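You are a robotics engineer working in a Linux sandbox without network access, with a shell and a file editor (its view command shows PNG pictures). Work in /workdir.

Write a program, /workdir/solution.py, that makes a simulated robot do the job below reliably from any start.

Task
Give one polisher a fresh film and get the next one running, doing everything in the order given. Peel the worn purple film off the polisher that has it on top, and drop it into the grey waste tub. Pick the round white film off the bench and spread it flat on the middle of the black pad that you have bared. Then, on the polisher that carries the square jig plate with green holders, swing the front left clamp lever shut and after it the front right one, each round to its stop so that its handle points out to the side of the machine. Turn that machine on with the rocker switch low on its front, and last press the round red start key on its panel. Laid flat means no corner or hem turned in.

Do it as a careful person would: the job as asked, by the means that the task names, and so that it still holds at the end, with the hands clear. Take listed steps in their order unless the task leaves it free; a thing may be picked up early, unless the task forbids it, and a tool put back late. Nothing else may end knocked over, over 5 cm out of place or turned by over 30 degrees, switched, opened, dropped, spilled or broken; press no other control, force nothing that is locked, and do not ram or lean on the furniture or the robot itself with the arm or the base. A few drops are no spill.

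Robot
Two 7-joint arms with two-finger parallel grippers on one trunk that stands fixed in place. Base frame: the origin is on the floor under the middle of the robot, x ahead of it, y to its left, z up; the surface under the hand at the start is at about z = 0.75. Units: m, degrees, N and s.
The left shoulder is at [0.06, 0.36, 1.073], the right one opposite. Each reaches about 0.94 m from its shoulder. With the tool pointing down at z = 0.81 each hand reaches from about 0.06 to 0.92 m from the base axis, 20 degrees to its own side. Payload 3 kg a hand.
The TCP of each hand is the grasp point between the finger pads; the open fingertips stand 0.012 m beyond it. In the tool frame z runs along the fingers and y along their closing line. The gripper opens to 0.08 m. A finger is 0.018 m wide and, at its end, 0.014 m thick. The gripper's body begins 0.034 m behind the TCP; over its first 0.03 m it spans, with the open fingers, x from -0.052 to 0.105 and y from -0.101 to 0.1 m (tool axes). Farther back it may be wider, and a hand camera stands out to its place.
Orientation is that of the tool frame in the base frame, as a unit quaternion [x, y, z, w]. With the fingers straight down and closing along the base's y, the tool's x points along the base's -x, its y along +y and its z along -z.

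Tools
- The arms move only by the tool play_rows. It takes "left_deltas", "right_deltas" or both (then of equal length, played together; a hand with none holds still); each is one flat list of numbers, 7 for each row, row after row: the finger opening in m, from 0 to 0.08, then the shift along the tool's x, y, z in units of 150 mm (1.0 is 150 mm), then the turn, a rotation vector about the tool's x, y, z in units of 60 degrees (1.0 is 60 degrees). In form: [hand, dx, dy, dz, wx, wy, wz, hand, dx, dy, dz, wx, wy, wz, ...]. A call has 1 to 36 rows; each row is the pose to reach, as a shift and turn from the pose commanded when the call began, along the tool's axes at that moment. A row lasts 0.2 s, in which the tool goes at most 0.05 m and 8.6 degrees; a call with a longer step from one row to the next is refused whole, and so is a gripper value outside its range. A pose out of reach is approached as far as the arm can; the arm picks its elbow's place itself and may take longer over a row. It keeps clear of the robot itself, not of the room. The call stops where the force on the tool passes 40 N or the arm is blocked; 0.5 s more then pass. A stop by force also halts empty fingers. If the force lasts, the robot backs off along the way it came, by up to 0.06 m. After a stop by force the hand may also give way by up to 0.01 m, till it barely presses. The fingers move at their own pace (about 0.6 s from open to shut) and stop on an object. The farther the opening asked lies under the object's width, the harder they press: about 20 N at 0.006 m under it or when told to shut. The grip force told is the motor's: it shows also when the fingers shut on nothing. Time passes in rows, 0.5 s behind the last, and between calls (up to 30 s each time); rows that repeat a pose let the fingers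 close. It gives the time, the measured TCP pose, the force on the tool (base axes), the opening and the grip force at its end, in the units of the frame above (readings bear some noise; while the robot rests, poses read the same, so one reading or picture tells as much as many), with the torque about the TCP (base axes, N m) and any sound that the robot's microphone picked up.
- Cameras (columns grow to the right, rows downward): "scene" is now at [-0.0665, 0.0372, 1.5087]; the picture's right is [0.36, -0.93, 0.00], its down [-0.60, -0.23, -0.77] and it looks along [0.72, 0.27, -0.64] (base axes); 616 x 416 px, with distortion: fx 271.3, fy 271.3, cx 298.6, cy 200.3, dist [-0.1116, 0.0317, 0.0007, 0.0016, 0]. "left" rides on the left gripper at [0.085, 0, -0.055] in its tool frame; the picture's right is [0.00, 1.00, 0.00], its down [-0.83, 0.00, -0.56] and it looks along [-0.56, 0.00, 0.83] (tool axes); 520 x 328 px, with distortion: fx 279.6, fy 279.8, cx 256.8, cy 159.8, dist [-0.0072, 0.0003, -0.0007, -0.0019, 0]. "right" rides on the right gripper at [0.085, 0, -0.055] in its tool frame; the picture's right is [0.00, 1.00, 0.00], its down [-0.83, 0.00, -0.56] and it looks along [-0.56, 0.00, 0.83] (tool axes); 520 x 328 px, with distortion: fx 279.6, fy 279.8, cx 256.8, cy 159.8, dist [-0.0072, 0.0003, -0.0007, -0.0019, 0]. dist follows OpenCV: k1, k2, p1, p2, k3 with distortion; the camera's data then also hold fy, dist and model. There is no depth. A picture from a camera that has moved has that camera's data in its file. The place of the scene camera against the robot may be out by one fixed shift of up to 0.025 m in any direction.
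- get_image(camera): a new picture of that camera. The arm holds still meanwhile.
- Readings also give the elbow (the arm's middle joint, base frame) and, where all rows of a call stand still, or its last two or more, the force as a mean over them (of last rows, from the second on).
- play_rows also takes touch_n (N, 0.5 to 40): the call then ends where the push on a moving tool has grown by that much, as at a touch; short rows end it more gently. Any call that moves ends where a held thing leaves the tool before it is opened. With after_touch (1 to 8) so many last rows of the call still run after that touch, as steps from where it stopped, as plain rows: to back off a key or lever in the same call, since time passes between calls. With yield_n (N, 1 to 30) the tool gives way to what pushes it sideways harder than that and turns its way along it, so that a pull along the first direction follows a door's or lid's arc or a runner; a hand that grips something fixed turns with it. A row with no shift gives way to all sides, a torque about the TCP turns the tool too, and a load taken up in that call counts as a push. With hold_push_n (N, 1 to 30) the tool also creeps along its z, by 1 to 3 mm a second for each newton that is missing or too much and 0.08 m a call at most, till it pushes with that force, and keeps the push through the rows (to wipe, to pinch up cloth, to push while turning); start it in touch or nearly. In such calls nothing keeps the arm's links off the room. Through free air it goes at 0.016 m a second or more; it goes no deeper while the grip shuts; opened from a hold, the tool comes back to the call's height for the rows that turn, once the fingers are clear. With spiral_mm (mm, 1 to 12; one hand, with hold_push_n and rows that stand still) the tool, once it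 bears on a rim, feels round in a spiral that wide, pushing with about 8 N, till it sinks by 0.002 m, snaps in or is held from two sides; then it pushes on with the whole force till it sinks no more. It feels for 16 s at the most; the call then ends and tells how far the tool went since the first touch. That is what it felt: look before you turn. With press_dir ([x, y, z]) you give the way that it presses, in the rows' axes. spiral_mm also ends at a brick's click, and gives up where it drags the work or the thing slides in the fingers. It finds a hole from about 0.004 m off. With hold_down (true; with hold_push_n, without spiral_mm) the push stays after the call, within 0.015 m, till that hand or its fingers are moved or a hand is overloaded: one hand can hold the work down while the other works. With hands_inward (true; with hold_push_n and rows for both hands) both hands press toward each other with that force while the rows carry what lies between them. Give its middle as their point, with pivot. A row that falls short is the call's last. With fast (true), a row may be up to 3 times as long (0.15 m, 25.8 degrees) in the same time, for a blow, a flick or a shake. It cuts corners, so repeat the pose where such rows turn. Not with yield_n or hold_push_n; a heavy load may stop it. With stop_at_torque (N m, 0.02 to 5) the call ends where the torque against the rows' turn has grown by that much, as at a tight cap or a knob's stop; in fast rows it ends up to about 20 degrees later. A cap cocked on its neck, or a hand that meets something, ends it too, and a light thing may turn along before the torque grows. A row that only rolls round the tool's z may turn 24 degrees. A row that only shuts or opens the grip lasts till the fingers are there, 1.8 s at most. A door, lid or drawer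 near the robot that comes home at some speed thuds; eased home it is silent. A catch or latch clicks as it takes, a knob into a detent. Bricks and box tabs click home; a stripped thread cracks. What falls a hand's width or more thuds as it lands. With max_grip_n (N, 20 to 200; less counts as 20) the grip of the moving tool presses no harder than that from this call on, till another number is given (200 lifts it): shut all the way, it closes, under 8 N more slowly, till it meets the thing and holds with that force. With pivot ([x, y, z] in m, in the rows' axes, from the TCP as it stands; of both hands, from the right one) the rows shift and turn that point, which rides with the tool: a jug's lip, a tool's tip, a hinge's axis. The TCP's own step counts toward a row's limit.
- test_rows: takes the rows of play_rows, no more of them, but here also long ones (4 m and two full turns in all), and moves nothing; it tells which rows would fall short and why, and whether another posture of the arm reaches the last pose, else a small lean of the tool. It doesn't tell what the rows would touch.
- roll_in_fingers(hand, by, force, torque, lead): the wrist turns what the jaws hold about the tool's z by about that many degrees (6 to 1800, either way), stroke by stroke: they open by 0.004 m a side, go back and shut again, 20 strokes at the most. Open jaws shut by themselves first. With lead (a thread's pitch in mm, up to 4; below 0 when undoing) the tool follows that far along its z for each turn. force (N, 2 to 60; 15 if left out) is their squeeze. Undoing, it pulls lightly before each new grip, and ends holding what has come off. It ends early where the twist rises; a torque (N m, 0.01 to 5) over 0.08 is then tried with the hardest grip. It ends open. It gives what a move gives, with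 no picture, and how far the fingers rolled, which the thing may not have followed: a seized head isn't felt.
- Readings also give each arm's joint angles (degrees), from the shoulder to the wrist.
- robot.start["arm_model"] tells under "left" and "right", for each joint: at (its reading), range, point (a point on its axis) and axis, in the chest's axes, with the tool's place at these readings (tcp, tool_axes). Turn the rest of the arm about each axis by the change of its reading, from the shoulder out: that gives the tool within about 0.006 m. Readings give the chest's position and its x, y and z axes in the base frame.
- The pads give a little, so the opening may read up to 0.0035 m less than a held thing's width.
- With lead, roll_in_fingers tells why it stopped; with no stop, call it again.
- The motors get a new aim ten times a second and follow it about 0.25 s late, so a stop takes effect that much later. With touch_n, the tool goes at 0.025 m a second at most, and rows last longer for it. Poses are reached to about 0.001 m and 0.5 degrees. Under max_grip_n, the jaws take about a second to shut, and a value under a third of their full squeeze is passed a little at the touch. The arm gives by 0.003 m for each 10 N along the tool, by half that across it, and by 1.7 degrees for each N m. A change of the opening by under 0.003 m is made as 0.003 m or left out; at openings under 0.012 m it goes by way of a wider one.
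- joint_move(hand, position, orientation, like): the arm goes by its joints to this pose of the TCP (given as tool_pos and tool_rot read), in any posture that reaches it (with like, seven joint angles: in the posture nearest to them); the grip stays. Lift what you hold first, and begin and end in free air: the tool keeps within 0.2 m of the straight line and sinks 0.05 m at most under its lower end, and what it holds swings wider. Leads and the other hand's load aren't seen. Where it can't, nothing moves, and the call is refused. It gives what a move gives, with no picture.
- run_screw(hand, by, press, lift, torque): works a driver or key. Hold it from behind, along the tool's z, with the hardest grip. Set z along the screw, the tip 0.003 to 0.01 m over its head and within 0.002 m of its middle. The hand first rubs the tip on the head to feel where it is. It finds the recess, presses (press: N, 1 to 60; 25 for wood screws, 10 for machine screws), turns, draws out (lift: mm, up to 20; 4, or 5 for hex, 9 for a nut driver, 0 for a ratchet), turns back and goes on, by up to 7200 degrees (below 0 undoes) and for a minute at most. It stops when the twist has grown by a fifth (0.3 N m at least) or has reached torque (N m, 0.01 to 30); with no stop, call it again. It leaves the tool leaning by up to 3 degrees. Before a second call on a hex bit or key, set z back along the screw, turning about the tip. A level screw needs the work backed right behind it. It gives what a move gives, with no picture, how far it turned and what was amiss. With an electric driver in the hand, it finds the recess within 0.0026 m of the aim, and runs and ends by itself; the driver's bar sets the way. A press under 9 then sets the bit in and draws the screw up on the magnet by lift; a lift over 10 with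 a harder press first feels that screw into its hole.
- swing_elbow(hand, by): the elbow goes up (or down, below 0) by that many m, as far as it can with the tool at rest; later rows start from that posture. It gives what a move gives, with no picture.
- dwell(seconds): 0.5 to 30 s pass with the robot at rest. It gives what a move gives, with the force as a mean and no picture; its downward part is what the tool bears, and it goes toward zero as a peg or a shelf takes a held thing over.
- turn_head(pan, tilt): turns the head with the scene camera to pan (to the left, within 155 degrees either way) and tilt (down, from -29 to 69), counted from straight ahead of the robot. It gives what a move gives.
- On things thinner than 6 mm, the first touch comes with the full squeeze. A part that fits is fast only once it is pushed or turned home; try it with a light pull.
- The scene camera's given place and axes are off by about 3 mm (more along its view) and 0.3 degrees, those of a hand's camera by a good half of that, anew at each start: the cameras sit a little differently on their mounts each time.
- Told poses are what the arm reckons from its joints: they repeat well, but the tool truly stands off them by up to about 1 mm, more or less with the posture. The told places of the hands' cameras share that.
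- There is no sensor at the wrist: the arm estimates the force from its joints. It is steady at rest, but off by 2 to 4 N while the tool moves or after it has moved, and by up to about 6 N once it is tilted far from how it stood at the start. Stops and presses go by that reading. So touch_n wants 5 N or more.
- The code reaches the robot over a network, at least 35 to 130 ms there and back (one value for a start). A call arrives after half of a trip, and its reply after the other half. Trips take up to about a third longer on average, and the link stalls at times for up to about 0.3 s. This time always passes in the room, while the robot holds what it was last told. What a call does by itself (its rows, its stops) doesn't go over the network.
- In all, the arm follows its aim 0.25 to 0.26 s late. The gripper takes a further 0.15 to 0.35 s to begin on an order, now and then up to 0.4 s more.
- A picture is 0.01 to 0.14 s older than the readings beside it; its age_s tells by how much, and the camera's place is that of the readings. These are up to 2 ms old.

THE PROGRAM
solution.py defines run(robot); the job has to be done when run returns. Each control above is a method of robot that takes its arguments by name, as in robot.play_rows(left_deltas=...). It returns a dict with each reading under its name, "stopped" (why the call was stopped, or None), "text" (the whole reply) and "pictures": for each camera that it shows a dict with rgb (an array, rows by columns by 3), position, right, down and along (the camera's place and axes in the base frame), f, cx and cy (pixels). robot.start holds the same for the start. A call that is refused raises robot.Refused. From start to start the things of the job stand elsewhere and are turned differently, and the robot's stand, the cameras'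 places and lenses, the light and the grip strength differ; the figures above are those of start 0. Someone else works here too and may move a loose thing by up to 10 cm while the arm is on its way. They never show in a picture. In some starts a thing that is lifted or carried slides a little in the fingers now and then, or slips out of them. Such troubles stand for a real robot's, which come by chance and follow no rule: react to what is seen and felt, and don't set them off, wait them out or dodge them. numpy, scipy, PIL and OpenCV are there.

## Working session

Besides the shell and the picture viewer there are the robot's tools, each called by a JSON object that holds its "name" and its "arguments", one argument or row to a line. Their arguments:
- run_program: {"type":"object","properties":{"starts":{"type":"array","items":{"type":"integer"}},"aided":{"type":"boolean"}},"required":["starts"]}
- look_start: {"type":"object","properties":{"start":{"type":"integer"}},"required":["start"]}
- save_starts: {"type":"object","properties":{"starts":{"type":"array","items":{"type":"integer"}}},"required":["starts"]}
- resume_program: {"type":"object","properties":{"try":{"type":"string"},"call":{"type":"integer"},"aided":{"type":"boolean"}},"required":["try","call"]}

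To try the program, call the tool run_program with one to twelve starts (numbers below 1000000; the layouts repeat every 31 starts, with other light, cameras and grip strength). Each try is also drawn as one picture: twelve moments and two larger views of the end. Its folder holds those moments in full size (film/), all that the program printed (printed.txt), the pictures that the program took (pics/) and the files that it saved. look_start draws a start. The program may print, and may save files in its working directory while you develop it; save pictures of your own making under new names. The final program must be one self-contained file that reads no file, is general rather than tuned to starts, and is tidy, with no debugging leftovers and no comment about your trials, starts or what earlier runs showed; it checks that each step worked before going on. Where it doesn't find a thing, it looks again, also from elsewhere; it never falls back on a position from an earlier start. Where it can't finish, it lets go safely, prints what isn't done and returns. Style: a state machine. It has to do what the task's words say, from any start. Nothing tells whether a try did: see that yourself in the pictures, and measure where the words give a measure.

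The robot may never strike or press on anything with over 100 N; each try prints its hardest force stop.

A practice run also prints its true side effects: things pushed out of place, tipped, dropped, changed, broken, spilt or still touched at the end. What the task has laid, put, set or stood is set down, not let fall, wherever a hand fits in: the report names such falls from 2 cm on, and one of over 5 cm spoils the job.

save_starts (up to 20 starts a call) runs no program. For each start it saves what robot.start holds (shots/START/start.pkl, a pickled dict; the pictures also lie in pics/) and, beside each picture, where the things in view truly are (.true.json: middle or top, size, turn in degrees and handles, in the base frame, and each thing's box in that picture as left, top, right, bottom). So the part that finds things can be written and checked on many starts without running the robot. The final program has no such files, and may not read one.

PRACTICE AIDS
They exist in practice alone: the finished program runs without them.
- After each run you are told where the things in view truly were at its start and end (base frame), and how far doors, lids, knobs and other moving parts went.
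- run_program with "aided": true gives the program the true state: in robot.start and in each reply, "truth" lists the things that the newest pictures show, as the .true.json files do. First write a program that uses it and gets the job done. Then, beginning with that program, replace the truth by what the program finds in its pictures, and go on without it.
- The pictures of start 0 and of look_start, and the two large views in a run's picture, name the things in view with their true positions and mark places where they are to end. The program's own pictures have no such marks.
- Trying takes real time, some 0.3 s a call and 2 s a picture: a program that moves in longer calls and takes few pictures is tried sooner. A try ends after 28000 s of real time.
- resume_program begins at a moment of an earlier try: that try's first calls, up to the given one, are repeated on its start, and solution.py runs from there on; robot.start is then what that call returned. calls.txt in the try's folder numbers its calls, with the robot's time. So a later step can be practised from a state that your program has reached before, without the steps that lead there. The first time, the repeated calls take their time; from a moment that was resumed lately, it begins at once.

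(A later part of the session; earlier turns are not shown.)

```bash
cd /workdir && cat src/d_job.py
```

```text
# ---------------------------------------------------------------- the job

# The free lane in front of the polishers, and heights that clear their clamps and the tub.
LANE_X = -0.228
HIGH_Z = 1.135
LOW_Z = 0.93
RIGHT_REST = vec(0.42, -0.55, 1.25)

# The elbow stays up on all ways; it comes down for a touch on the bench, which that makes softer.
ELBOW_UP = [0, -30, 0, 130, 0, 85, 0]
ELBOW_HIGH_Z = 1.4
ELBOW_LOW_Z = 1.12

# Parts of a polisher in its own frame; a lever's angles are those of its handle.
Lever = collections.namedtuple("Lever", "pivot open shut")
LEFT_LEVER = Lever(vec(-0.094, 0.094, 1.056), 225.0, 110.0)
RIGHT_LEVER = Lever(vec(-0.094, -0.094, 1.056), 163.5, 278.5)
PAD_MIDDLE = vec(0.007, 0.003, PAD_Z)
ROCKER = vec(FRONT_X, -0.086, 0.786)
START_KEY = vec(-0.151, -0.056, 0.87)
PANEL_IN = vec(0.905, 0, -0.426)
DISPLAYS = np.array([START_KEY + vec(0, 0.055 + across, 0) + up * PANEL_UP
                     for across, up in grid(span(0.054, 0.001), np.arange(0.029, 0.049, 0.001))])

# In the tool's frame: the edge of the finger that presses, and where a pinched film shows.
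PRESSING_EDGE = vec(-0.009, 0.045, 0.012)
AHEAD_OF_FINGERS = grid(np.linspace(0.016, 0.024, 5), span(0.006, 0.002), [0.005])


class State(enum.Enum):
    SURVEY = "find the two polishers"
    FIND_WORN = "find the purple film"
    PEEL = "peel the purple film off"
    DUMP = "drop the purple film into the tub"
    FIND_FRESH = "find the white film"
    PICK = "pick the white film up"
    LAY = "lay the white film on the pad"
    CENTRE = "spread the white film on the middle of the pad"
    LEFT_LEVER = "shut the front left lever"
    RIGHT_LEVER = "shut the front right lever"
    SWITCH_ON = "turn the jig polisher on"
    START = "press its start key"
    DONE = "nothing"


class Job:
    """Each state has a method of its name that does the step, checks it and returns the next state.

    The left hand works the films, the rocker and the key; the right hand works the levers.
    A step that runs into trouble is tried again, from a new look where it needs one.
    """

    MOST_VISITS = 8
    AFTER_TROUBLE = {State.PEEL: State.FIND_WORN, State.PICK: State.FIND_FRESH}
    CARRYING = (State.DUMP, State.LAY)

    def __init__(self, robot):
        self.robot = robot
        self.left, self.right = Arm(robot, "left"), Arm(robot, "right")
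        self.visits = collections.Counter()
        self.first = self.second = self.tub = self.seat = self.film = None

    def run(self, state=State.SURVEY):
        while state is not State.DONE and self.visits[state] < self.MOST_VISITS:
            self.visits[state] += 1
            try:
                state = getattr(self, state.name.lower())()
            except (Trouble, self.robot.Refused) as trouble:
                print(f"Could not {state.value}: {trouble}.")
                state = self.AFTER_TROUBLE.get(state, state)
        self.let_go(state)
        steps = list(State)
        undone = "; ".join(step.value for step in steps[steps.index(state):-1])
        print(f"Not done: {undone}." if undone else "The job is done.")

    def let_go(self, state):
        """Leave a film that is still in the hand on the pad, and take both hands clear."""
        try:
            if state in self.CARRYING:
                self.set_on_pad()
            if self.first is not None:
                self.park_right()
                self.park_left()
        except (Trouble, self.robot.Refused) as trouble:
            print(f"Could not take the hands clear: {trouble}.")

    # -- ways

    def upright(self, machine):
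        return turn("z", machine[3]) @ DOWN

    def go(self, arm, machine, target, rotation, step=0.04):
        """Take a hand to a pose above the polisher or before it, by the free lane in front of it."""
        here, there = to_local(machine, arm.position), to_local(machine, target)
        over_here, over_there = here[0] > -0.2 and here[2] > 1.0, there[0] > -0.2 and there[2] > 1.0
        stops = []
        if here[2] < TUB_RIM_Z and arm.elbow_z < ELBOW_LOW_Z + 0.1:
            arm.swing_elbow_to(ELBOW_HIGH_Z)
        if here[2] < (HIGH_Z if over_here else LOW_Z) - 0.02:
            stops.append(vec(here[0], here[1], HIGH_Z) if over_here else vec(LANE_X, here[1], LOW_Z))
        if over_here != over_there:
            stops.append(vec(LANE_X, (here if over_here else there)[1], HIGH_Z))
        for stop in stops:
            point = to_base(machine, stop)
            arm.move(point, reaching_down(point, machine[3], 0.33), step, slack=0.015)
        arm.move(target, rotation, step)

    def park_left(self):
        self.left.grip = OPEN
        self.go(self.left, self.first, to_base(self.first, vec(LANE_X, -0.05, 1.25)), DOWN)
        self.left.take_posture(ELBOW_UP)

    def park_right(self):
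        self.go(self.right, self.second, RIGHT_REST, DOWN)

    def obstacles(self):
        """The tub, all that stands behind the polishers' front line, and the polishers' tops."""
        return [Box(self.tub, np.append(-TUB_HALF, -0.1), np.append(TUB_HALF, 0)),
                Box(self.first, vec(FRONT_X, -2, 0), vec(1, 2, 0.92)),
                Box(self.first, vec(FRONT_X + 0.02, -2, 0), vec(1, 2, 1.075))]

    def room_over(self, point):
        """The room that the upright hand has around it with its fingertips at this point."""
        return clearance(self.obstacles(), point + TIP_LENGTH * UP, self.upright(self.first))

    # -- views

    def view_pad(self):
        self.go(self.left, self.first, to_base(self.first, PAD_MIDDLE + vec(-0.03, 0, 0.125)), self.upright(self.first))
        return self.left.look()

    def view_bench(self, across, height=1.12):
        above = to_base(self.first, vec(LANE_X, across, height))
        self.go(self.left, self.first, above, turn("z", self.first[3]) @ turn("y", 20) @ DOWN)
        return self.left.look()

    def view_panel(self):
        """Face the panel of the jig polisher with the left hand, and measure its place anew."""
        before = to_base(self.second, vec(-0.215, -0.02, 0.98))
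        self.go(self.left, self.second, before, turn("z", self.second[3] + 5) @ turn("y", -35) @ DOWN)
        view = self.left.look()
        place, match = view.fit(view.brightness, PANEL, self.second + grid(span(0.015, 0.005), span(0.015, 0.005), [0], [0]), 0.005)
        if match < 0.6:
            raise Trouble("the panel of the polisher is not in sight")
        self.second = place
        return view

    def measure_polisher(self, arm, place, height, lean):
        """The place of a polisher, from the outline of its panel."""
        for back, across in ((0, 0), (0.03, -0.05), (0.03, 0.05)):
            above = to_base(place, vec(LANE_X - 0.01 - back, across, height))
            self.go(arm, place, above, turn("z", place[3]) @ turn("y", lean) @ DOWN)
            view = arm.look()
            near = place + grid(span(0.06, 0.005), span(0.06, 0.005), [0], span(25, 5))
            found, match = view.fit(view.brightness, PANEL, near, 0.005)
            if match > 0.75:
                return found
        raise Trouble("the panel of the polisher is not in sight")

    def find_tub(self):
        """Look until nearly the whole rim of the tub shows; the view is from its side, past a held film."""
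        across = -0.15 if self.tub is None else to_local(self.first, self.tub[:3])[1] + 0.13
        for aside in (0.13, -0.13, 0.2, 0):
            view = self.view_bench(across)
            near = grid(-0.3 + span(0.072, 0.006), across + span(0.33, 0.006), [TUB_RIM_Z], np.arange(0, 180, 7.5))
            near[:, :3] = to_base(self.first, near[:, :3])
            place, match = view.fit(view.rims, TUB, near, 0.006)
            if match > 0.66:
                self.tub = place
                return view
            across = np.clip(to_local(self.first, place[:3])[1] + aside, -0.5, 0.1)
        raise Trouble("the tub is not in sight")

    def see_film(self, view, middle, half, least=0.55):
        """The middle of a film that lies flat within this much of a point, or None."""
        near = np.append(middle, 0) + grid(span(half[0], 0.008), span(half[1], 0.008), [0], [0])
        place, match = view.fit(view.paleness, FILM, near, 0.008)
        return place[:3] if match > least else None

    def shows_worn_held(self, view):
        return view.sample(view.purple, self.left.position + AHEAD_OF_FINGERS @ self.left.rotation.T).mean() > 0.3

    def shows_worn_in_tub(self, view):
        points = grid(span(0.16, 0.004), span(0.16, 0.004), [0])
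        purple = np.nan_to_num(view.sample(view.purple, to_base(self.tub, points))) > 0.5
        inside = (np.abs(points[:, :2]) < TUB_HALF + 0.003).all(axis=1)
        return purple[inside].sum() > 100 and purple[~inside].sum() < 20

    # -- handling a film

    def come_down(self, point):
        """Bring the left hand upright to just above a point of the bench."""
        above = vec(point[0], point[1], LOW_Z - 0.03)
        self.go(self.left, self.first, above, reaching_down(above, self.first[3], 0.33))
        self.left.move(point + 0.05 * UP, self.upright(self.first), step=0.02)

    def touch_film(self, spot, force):
        if spot[2] < TUB_RIM_Z:
            self.left.move(spot + 0.033 * UP, step=0.02)
            self.left.swing_elbow_to(ELBOW_LOW_Z)
        self.left.bear_on(spot, force)

    def slide(self, spot, offset):
        """Drag the film that lies under the fingertips."""
        self.touch_film(spot, 3.5)
        self.left.shift(offset, rows=int(np.linalg.norm(offset) / 0.004) + 2)
        self.left.shift(0.025 * UP, rows=4)

    def make_room(self):
        """Slide the film along the bench to the nearest place where the hand fits over it."""
        slides = sorted(grid(span(0.1, 0.01), span(0.12, 0.01), [0]), key=np.linalg.norm)
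        slide = next((slide for slide in slides if self.room_over(self.film + slide) > 0.018), None)
        if slide is None:
            raise Trouble("there is no room for the hand near the film")

        def merit(spot):
            return min(self.room_over(spot), self.room_over(spot + slide), 0.02) - 0.1 * np.linalg.norm(spot - self.film)

        offsets = grid(span(0.04, 0.01), span(0.04, 0.01), [0])
        spot = max(self.film + offsets[np.linalg.norm(offsets, axis=1) < 0.045], key=merit)
        self.left.grip = 0.01
        self.come_down(spot)
        self.slide(spot, slide)

    def stand_over_film(self):
        """Bring the open left hand just above the film; False where that had to be slid clear first."""
        if self.film[2] > TUB_RIM_Z:
            self.left.move(self.film + 0.05 * UP)
        elif self.room_over(self.film) > 0.01:
            self.come_down(self.film)
        else:
            self.make_room()
            return False
        return True

    def drop_pose(self):
        """Low over the middle of the tub, with the fold of the film along its length."""
        length = (self.tub[3] - self.first[3] + 90) % 180 - 90
        options = [(height, yaw) for height in (0.86, 0.88, 0.9, 0.94) for yaw in sorted(span(90, 5), key=abs)
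                   if abs((yaw - length + 90) % 180 - 90) <= 35]
        for height, yaw in options:
            position = vec(self.tub[0], self.tub[1], height)
            rotation = reaching_down(position, self.first[3] + yaw, 0.37)
            if clearance(self.obstacles(), position, rotation) > 0.012:
                return position, rotation
        raise Trouble("there is no room for the hand over the tub")

    def set_on_pad(self):
        """Lower the held film until its flaps touch the pad, and let it spring open there."""
        self.go(self.left, self.first, vec(self.seat[0], self.seat[1], HIGH_Z), self.upright(self.first), 0.025)
        self.left.move(self.seat + 0.047 * UP, step=0.012)
        self.left.set_grip(0.05)
        self.left.set_grip(OPEN)

    # -- working a lever, the rocker and the key

    def lever_pose(self, lever, angle, gap=0.0, lift=0.0):
        """The shut fingers beside the handle of a lever at this angle, this gap short of touching it."""
        yaw = np.clip(angle - 180, -25, 60)
        along = turn("z", angle) @ vec(1, 0, 0)
        onward = np.sign(lever.shut - lever.open) * np.cross(UP, along)
        thickness = 0.009 + np.abs(onward @ turn("z", yaw)) @ vec(0.009, 0.015, 0)
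        point = lever.pivot + 0.042 * along - (thickness + gap) * onward + lift * UP
        return to_base(self.second, point), turn("z", self.second[3] + yaw) @ DOWN

    def shut(self, lever):
        """Push a lever round until the fingers feel its stop, and check that this is where it should be."""
        way = np.sign(lever.shut - lever.open)

        def pose(past, gap=0.0):
            return self.lever_pose(lever, lever.shut + past * way, gap)

        self.right.grip = 0.0
        self.go(self.right, self.second, *self.lever_pose(lever, lever.open, 0.009, 0.07))
        self.right.move(*self.lever_pose(lever, lever.open, 0.009), step=0.015, touch_n=12)
        reply = self.right.follow([pose(past) for past in np.linspace(-abs(lever.shut - lever.open), -15, 13)])
        if not reply["stopped"]:
            reply = self.right.follow([pose(past) for past in span(15, 5)], touch_n=10)
        past = min(np.arange(-115, 30), key=lambda past: np.linalg.norm(pose(past)[0] - self.right.position))
        self.right.move(*pose(past, 0.007), step=0.01)
        self.right.move(self.right.position + 0.07 * UP, step=0.02)
        if not reply["stopped"] or abs(past) > 9:
            raise Trouble("the lever did not come to its stop")

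    def finger_pose(self, point, yaw):
        """The leaning left hand with the edge of one finger at this point of the jig polisher."""
        rotation = turn("z", self.second[3] + yaw) @ turn("y", -35) @ DOWN
        return to_base(self.second, point) - rotation @ PRESSING_EDGE, rotation

    def press(self, point, way, force):
        """Press with one finger until it feels this force; says whether something clicked."""
        ready, before = point - 0.02 * way, vec(-0.21, -0.07, 0.89)
        yaw = max((10, 15, 20, 25), key=lambda yaw: min(clearance(self.obstacles()[:1], *self.finger_pose(ready, yaw)), 0.025))
        self.left.move(*self.finger_pose(before, yaw))
        self.left.move(*self.finger_pose(ready, yaw), step=0.02)
        clicks = self.left.clicks
        self.left.follow([self.finger_pose(point + 0.012 * way, yaw)], 0.004, touch_n=force)
        self.left.move(*self.finger_pose(ready, yaw), step=0.02)
        self.left.move(*self.finger_pose(before + 0.03 * UP, yaw))
        return self.left.clicks > clicks

    # -- states

    def survey(self):
        worn = jig = None
        for pan in (None, 10, 35, -15):
            if pan is None and self.visits[State.SURVEY] == 1:
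                picture = self.robot.start["pictures"]["scene"]
            else:
                self.robot.turn_head(pan=pan or 20, tilt=38)
                picture = self.robot.get_image(camera="scene")["pictures"]["scene"]
            view = View(picture)
            films = [middle for middle, area, _ in view.patches(view.purple, PAD_Z) if 0.006 < area < 0.03]
            jigs = [middle for middle, area, width in view.patches(view.green, JIG_Z, 9) if area > 0.003 and width < 0.16]
            worn, jig = films[0] if films else worn, jigs[0] if jigs else jig
            self.right.move(RIGHT_REST, DOWN)
            if worn is not None and jig is not None:
                self.second = vec(jig[0], jig[1], 0, 0)
                self.first = self.measure_polisher(self.left, vec(worn[0] - 0.02, worn[1] - 0.01, 0, 0), 1.13, 10)
                return State.FIND_WORN
            self.left.move(RIGHT_REST * vec(1, -1.3, 1), DOWN)
        raise Trouble("the purple film or the green holders are not in sight")

    def find_worn(self):
        self.left.grip = OPEN
        view = self.view_pad()
        if self.seat is None:
            middle = to_base(self.first, PAD_MIDDLE)
            film = self.see_film(view, middle, (0.008, 0.008))
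            self.seat = film if film is not None and np.linalg.norm(film - middle) < 0.012 else middle
        for film, area, _ in view.patches(view.purple, PAD_Z):
            if area > 0.003 and np.linalg.norm(film - self.seat) < 0.06:
                self.film = self.seat + np.clip(film - self.seat, -0.025, 0.025)
                return State.PEEL
        if self.shows_worn_in_tub(self.find_tub()):
            return State.FIND_FRESH
        for across in (0.0, -0.25):
            view = self.view_bench(across)
            for film, area, _ in view.patches(view.purple, BENCH_Z):
                if area > 0.003 and to_local(self.first, film)[0] < FRONT_X:
                    self.film = film
                    return State.PEEL
        raise Trouble("the purple film is not in sight")

    def peel(self):
        """Gather the film into a fold between the fingertips, pinch that and lift it off."""
        if not self.stand_over_film():
            return State.FIND_WORN
        self.touch_film(self.film, 7)
        self.left.set_grip(0.04)
        self.left.set_grip(0.0)
        self.left.shift(0.01 * UP, rows=2)
        self.left.move(self.film + 0.04 * UP, step=0.012)
        return State.DUMP if self.shows_worn_held(self.view_bench(-0.15)) else State.FIND_WORN

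    def dump(self):
        self.find_tub()
        position, rotation = self.drop_pose()
        self.left.move(position + 0.15 * UP, rotation, slack=0.015)
        view = self.left.look()
        if not self.shows_worn_held(view):
            return State.FIND_WORN
        self.rim = view.match(view.rims, TUB, self.tub + grid([0, 0.02], [0, 0.03], [0], [0]), 0.004)
        self.left.move(position, rotation, step=0.025)
        self.left.set_grip(OPEN)
        self.left.move(position + 0.15 * UP, rotation, slack=0.015)
        return State.FIND_FRESH if self.shows_worn_in_tub(self.find_tub()) else State.FIND_WORN

    def find_fresh(self):
        self.left.grip = OPEN
        for across in (-0.08, 0.08, -0.25):
            view = self.view_bench(across, 1.08)
            self.film = self.see_film(view, to_base(self.first, vec(-0.29, across, BENCH_Z)), (0.11, 0.3))
            if self.film is not None:
                return State.PICK
        if self.see_film(self.view_pad(), self.seat, (0.056, 0.056)) is not None:
            return State.CENTRE
        raise Trouble("the white film is not in sight")

    def pick(self):
        """Gather the film into an arch wide enough not to crease it, which holds by its own spring."""
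        if not self.stand_over_film():
            return State.FIND_FRESH
        film = self.see_film(self.left.look(), self.film, (0.024, 0.024), 0.35)
        if film is None or self.room_over(film) < 0.005:
            return State.FIND_FRESH
        self.touch_film(film, 4)
        for opening in (0.068, 0.056, 0.043):
            self.left.set_grip(opening)
        self.left.shift(0.006 * UP, 0.032)
        self.left.move(film + 0.04 * UP, step=0.01)
        left_behind = self.see_film(self.left.look(), film, (0.024, 0.024)) is not None
        return State.FIND_FRESH if left_behind else State.LAY

    def lay(self):
        self.set_on_pad()
        return State.CENTRE

    def centre(self):
        film = self.see_film(self.view_pad(), self.seat, (0.056, 0.056))
        if film is None:
            return State.FIND_FRESH
        if np.linalg.norm(film - self.seat) > 0.002 + 0.001 * self.visits[State.CENTRE]:
            spot = (film + self.seat) / 2
            self.left.grip = 0.06
            self.left.move(spot + 0.05 * UP)
            self.slide(spot, self.seat - film)
            return State.CENTRE
        self.park_left()
        return State.LEFT_LEVER

    def left_lever(self):
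        self.second = self.measure_polisher(self.right, self.second, 1.08, 0)
        self.shut(LEFT_LEVER)
        return State.RIGHT_LEVER

    def right_lever(self):
        self.shut(RIGHT_LEVER)
        return State.SWITCH_ON

    def switch_on(self):
        self.park_right()
        self.go(self.left, self.second, to_base(self.second, vec(-0.22, -0.02, HIGH_Z)), turn("y", -10) @ DOWN)
        self.view_panel()
        self.press(ROCKER, vec(1, 0, 0), 7 + self.visits[State.SWITCH_ON])
        view = self.view_panel()
        self.lit = np.nanmean(view.sample(view.red, to_base(self.second, DISPLAYS)))
        if not self.lit > 0.03:
            raise Trouble("the displays stay dark")
        return State.START

    def start(self):
        if not self.press(START_KEY, PANEL_IN, 5 + self.visits[State.START]):
            self.view_panel()
            raise Trouble("the key did not click")
        return State.DONE
```

```bash
cd /workdir && cat src/b_vision.py; cat dev/log.py
```

```text
# ---------------------------------------------------------------- seeing

Outline = collections.namedtuple("Outline", "points normals tangents polarity contrast turns")


def disc_outline(radius, polarity, contrast):
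    angles = np.linspace(0, 2 * np.pi, 48, endpoint=False)
    normals = np.stack([np.cos(angles), np.sin(angles), 0 * angles], axis=1)
    return Outline(radius * normals, normals, np.cross(UP, normals), polarity, contrast, False)


def rectangle_outline(middle, axes, half, polarity, contrast):
    points, normals, tangents = [], [], []
    for (across, along), side, share in itertools.product([(0, 1), (1, 0)], (-1, 1), np.linspace(-0.8, 0.8, 10)):
        points.append(middle + side * half[across] * axes[across] + share * half[along] * axes[along])
        normals.append(side * axes[across])
        tangents.append(axes[along])
    return Outline(np.array(points), np.array(normals), np.array(tangents), polarity, contrast, True)


FILM = disc_outline(FILM_RADIUS, 1, 0.15)
TUB = rectangle_outline(np.zeros(3), np.eye(3), TUB_HALF - 0.006, -1, 0.15)
PANEL = rectangle_outline(PANEL_MIDDLE, [vec(0, 1, 0), PANEL_UP], PANEL_HALF, 1, 0.4)


class View:
    """One picture with its camera."""

    def __init__(self, picture):
        self.eye = np.array(picture["position"], float)
        self.axes = np.array([picture["right"], picture["down"], picture["along"]], float)
        self.focal = vec(picture["f"], picture.get("fy", picture["f"]))
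        self.centre = vec(picture["cx"], picture["cy"])
        self.distortion = np.array(picture.get("dist", np.zeros(5)), float)
        rgb = cv2.GaussianBlur(np.asarray(picture["rgb"], np.float32), (0, 0), 0.8)
        red, green, blue = np.moveaxis(np.log(rgb + 15), 2, 0)
        self.brightness = green
        self.paleness = 2 * blue - red
        self.purple = ((blue - green > 0.24) & (red - green > -0.09) & (blue - red > 0.1)).astype(np.float32)
        self.green = ((green - red > 0.35) & (green - blue > 0.1)).astype(np.float32)
        self.red = ((red - green > 0.5) & (red - blue > 0.5)).astype(np.float32)
        # The tub's thin light rim, widened so that a coarse search cannot step over it.
        self.rims = cv2.dilate(green, np.ones((5, 5), np.uint8))
        self.rims[cv2.dilate(self.purple, np.ones((9, 9), np.uint8)) > 0] = np.nan

    def pixels(self, points):
        local = (np.asarray(points, float) - self.eye) @ self.axes.T
        depth = np.where(local[..., 2] > 0.01, local[..., 2], np.nan)
        x, y = local[..., 0] / depth, local[..., 1] / depth
        k1, k2, p1, p2, k3 = self.distortion
        r2 = x * x + y * y
        radial = 1 + r2 * (k1 + r2 * (k2 + r2 * k3))
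        u = x * radial + 2 * p1 * x * y + p2 * (r2 + 2 * x * x)
        v = y * radial + p1 * (r2 + 2 * y * y) + 2 * p2 * x * y
        return np.stack([u, v], axis=-1) * self.focal + self.centre

    def on_level(self, pixels, z):
        """Where the rays through these pixels meet the level z."""
        matrix = np.array([[self.focal[0], 0, self.centre[0]], [0, self.focal[1], self.centre[1]], [0, 0, 1]])
        flat = cv2.undistortPoints(np.asarray(pixels, float).reshape(-1, 1, 2), matrix, self.distortion)
        rays = np.insert(flat.reshape(-1, 2), 2, 1, axis=1) @ self.axes
        return self.eye + rays * (z - self.eye[2]) / np.minimum(rays[:, 2:], -1e-3)

    def sample(self, layer, points):
        """The values of a layer where these points show; NaN outside the picture."""
        pixels = np.nan_to_num(self.pixels(points), nan=-9.0)
        return ndimage.map_coordinates(layer, [pixels[..., 1], pixels[..., 0]], order=1, cval=np.nan)

    def patches(self, mask, z, join=1):
        """(middle, area, width) of each patch of a mask, taken to lie at the level z."""
        count, labels = cv2.connectedComponents(cv2.dilate(mask.astype(np.uint8), np.ones((join, join), np.uint8)))
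        found = []
        for label in np.flatnonzero(np.bincount(labels[mask > 0], minlength=count) >= 25):
            rows, columns = np.nonzero((labels == label) & (mask > 0))
            points = self.on_level(np.stack([columns, rows], axis=1), z)
            depth = (points - self.eye) @ self.axes[2]
            areas = depth ** 3 / (self.focal.prod() * (self.eye[2] - z))
            found.append((areas @ points / areas.sum(), areas.sum(), np.ptp(points[:, :2], axis=0).max()))
        return sorted(found, key=lambda patch: -patch[1])

    def match(self, layer, outline, places, reach):
        """For each place, the share of an outline along which the layer steps the right way."""
        cos, sin = np.cos(np.radians(places[:, 3:])), np.sin(np.radians(places[:, 3:]))
        sides = []
        for side in (-reach, reach):
            x, y, z = (outline.points + side * outline.normals).T
            points = np.stack([cos * x - sin * y, sin * x + cos * y, 0 * cos + z], axis=-1) + places[:, None, :3]
            sides.append(self.sample(layer, points))
        steps = np.nan_to_num(outline.polarity * (sides[0] - sides[1]))
        return np.tanh(steps / outline.contrast).mean(axis=1)

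    def refine(self, layer, outline, place, reach):
        """One least-squares step that moves an outline onto the edges found within reach of it."""
        offsets = span(reach + 0.001, 0.0005)
        across = outline.points[:, None] + offsets[:, None] * outline.normals[:, None]
        profiles = self.sample(layer, to_base(place, across))
        slopes = np.nan_to_num(outline.polarity * (profiles[:, :-4] - profiles[:, 4:]))
        gaps = offsets[2:-2][np.argmax(slopes, axis=1)]
        trust = np.clip(slopes.max(axis=1) / outline.contrast, 0, 1)
        rotation = turn("z", place[3])
        points, normals = outline.points @ rotation.T, outline.normals @ rotation.T
        sideways = np.cross(outline.tangents @ rotation.T, place[:3] + points - self.eye)
        sideways /= (sideways * normals).sum(axis=1, keepdims=True)
        turning = (sideways * np.cross(UP, points)).sum(axis=1) * outline.turns
        design = np.column_stack([sideways[:, :2], turning * 10, np.ones(len(gaps))])
        change, damping = np.zeros(4), np.diag([0.05, 0.05, 0.05, 1.0])
        for _ in range(6):
            weights = trust / (1 + ((gaps - design @ change) / (reach / 3)) ** 2)
            change = np.linalg.solve(design.T * weights @ design + damping, design.T * weights @ gaps)
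        return place + vec(change[0], change[1], 0, np.degrees(change[2] * 10))

    def fit(self, layer, outline, places, spacing):
        """The place, near one of those given, where an outline fits best, and how well it does."""
        coarse = self.match(layer, outline, places, spacing)
        results = []
        for _ in range(4):
            place = places[np.argmax(coarse)]
            coarse[np.linalg.norm(places[:, :2] - place[:2], axis=1) < 1.5 * spacing] = -1
            for reach in (1.5 * spacing, spacing, 0.004, 0.003):
                place = self.refine(layer, outline, place, reach)
            results.append((place, self.match(layer, outline, place[None], 0.004)[0]))
        return max(results, key=lambda result: result[1])



# ---- development wrapper
import builtins
_log = open('log.txt', 'w')
def L(*a): builtins.print(*a, file=_log, flush=True)
def print(*a): builtins.print(*a); L('PRINT', *a)
np.set_printoptions(precision=4, suppress=True, linewidth=220)
TR = {}
class Spy:
    def __init__(s, robot): s.r = robot; s.n = 0; s.Refused = robot.Refused; s.start = robot.start; s.take(robot.start); s.verbose = True
    def take(s, rep):
        if 'clock' in rep: s.last = rep
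        if rep.get('truth'): TR['now'] = rep['truth']
        for t in rep.get('truth') or []: TR.setdefault('first', {}).setdefault((t['name'], round(t.get('centre', t.get('top'))[2], 1), round(t.get('centre', t.get('top'))[1] / 0.5 - 0.4)), t)
    def __getattr__(s, name):
        def call(**kw):
            rep = getattr(s.r, name)(**kw); s.n += 1; s.take(rep)
            if name == 'play_rows' and s.verbose:
                h = 'left' if 'left_deltas' in kw else 'right'
                heard = rep['text'][rep['text'].find('heard'):][:30].split('\n')[0] if 'heard' in rep['text'] else ''
                L('  %3d %s n%-2d' % (s.n, h[0], len(kw[h + '_deltas']) // 7), rep[h + '_tool_pos'], 'F', rep[h + '_ft_force'], 'g', rep[h + '_finger_gap'], 'q', [int(x) for x in rep[h + '_joint angles']],
                  'SHORT' if any('out of reach' in k for k in rep) else '', ('STOP ' + rep['stopped'][:70]) if rep['stopped'] else '', heard, films(rep, h))
            elif name in ('swing_elbow', 'joint_move'): L('  %3d' % s.n, name, kw.get('by', ''), 'q', [int(x) for x in rep[kw['hand'] + '_joint angles']], rep[kw['hand'] + '_elbow'], rep['stopped'] or '')
            elif name == 'get_image': L('  %3d image' % s.n, kw['camera'])
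            return rep
        return call
def films(rep, h):
    c = [t for t in rep.get('truth') or [] if t['name'] == 'polishing film']
    if not c or h != 'left': return ''
    t = min(c, key=lambda t: np.linalg.norm(np.array(t['centre']) - rep['left_tool_pos']))
    return 'film %s top %.3f c %s o %.2f' % (t['centre'], t['top_z'], [round((x[2] - t['centre'][2]) * 1e3) for x in t['own_corners']], t['lies_open'])
_fit = View.fit
def fit(self, layer, outline, places, spacing):
    p, m = _fit(self, layer, outline, places, spacing)
    kind = 'FILM' if outline is FILM else 'TUB' if outline is TUB else 'PANEL'
    name = {'FILM': 'polishing film', 'TUB': 'waste water tub', 'PANEL': 'start key'}[kind]
    c = [t for t in TR.get('now', []) if t['name'] == name]; err = ''
    if c:
        q = to_base(p, vec(-0.151, -0.0545, 0.87)) if kind == 'PANEL' else p[:3]
        t = min(c, key=lambda t: np.linalg.norm(np.array(t['centre']) - q))
        if np.linalg.norm(q - t['centre']) < 0.3: err = 'err %s' % ((q - t['centre'])[:2] * 1e3).round(1) + (' yaw %.1f' % ((p[3] - t['yaw'] + 90) % 180 - 90) if kind == 'TUB' else '')
    L('  FIT', kind, p, 'match %.2f' % m, err)
    return p, m
View.fit = fit
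def _wrap(name):
    f = getattr(Job, name)
    def g(self):
        L('STATE', name, 't=%.0f' % self.robot.last['clock']); r = f(self)
        for k in ('rim', 'lit'):
            if hasattr(self, k): L('  INFO', k, getattr(self, k)); delattr(self, k)
        return r
    setattr(Job, name, g)
for _s in State:
    if hasattr(Job, _s.name.lower()): _wrap(_s.name.lower())
def run(robot):
    Job(Spy(robot)).run()
```

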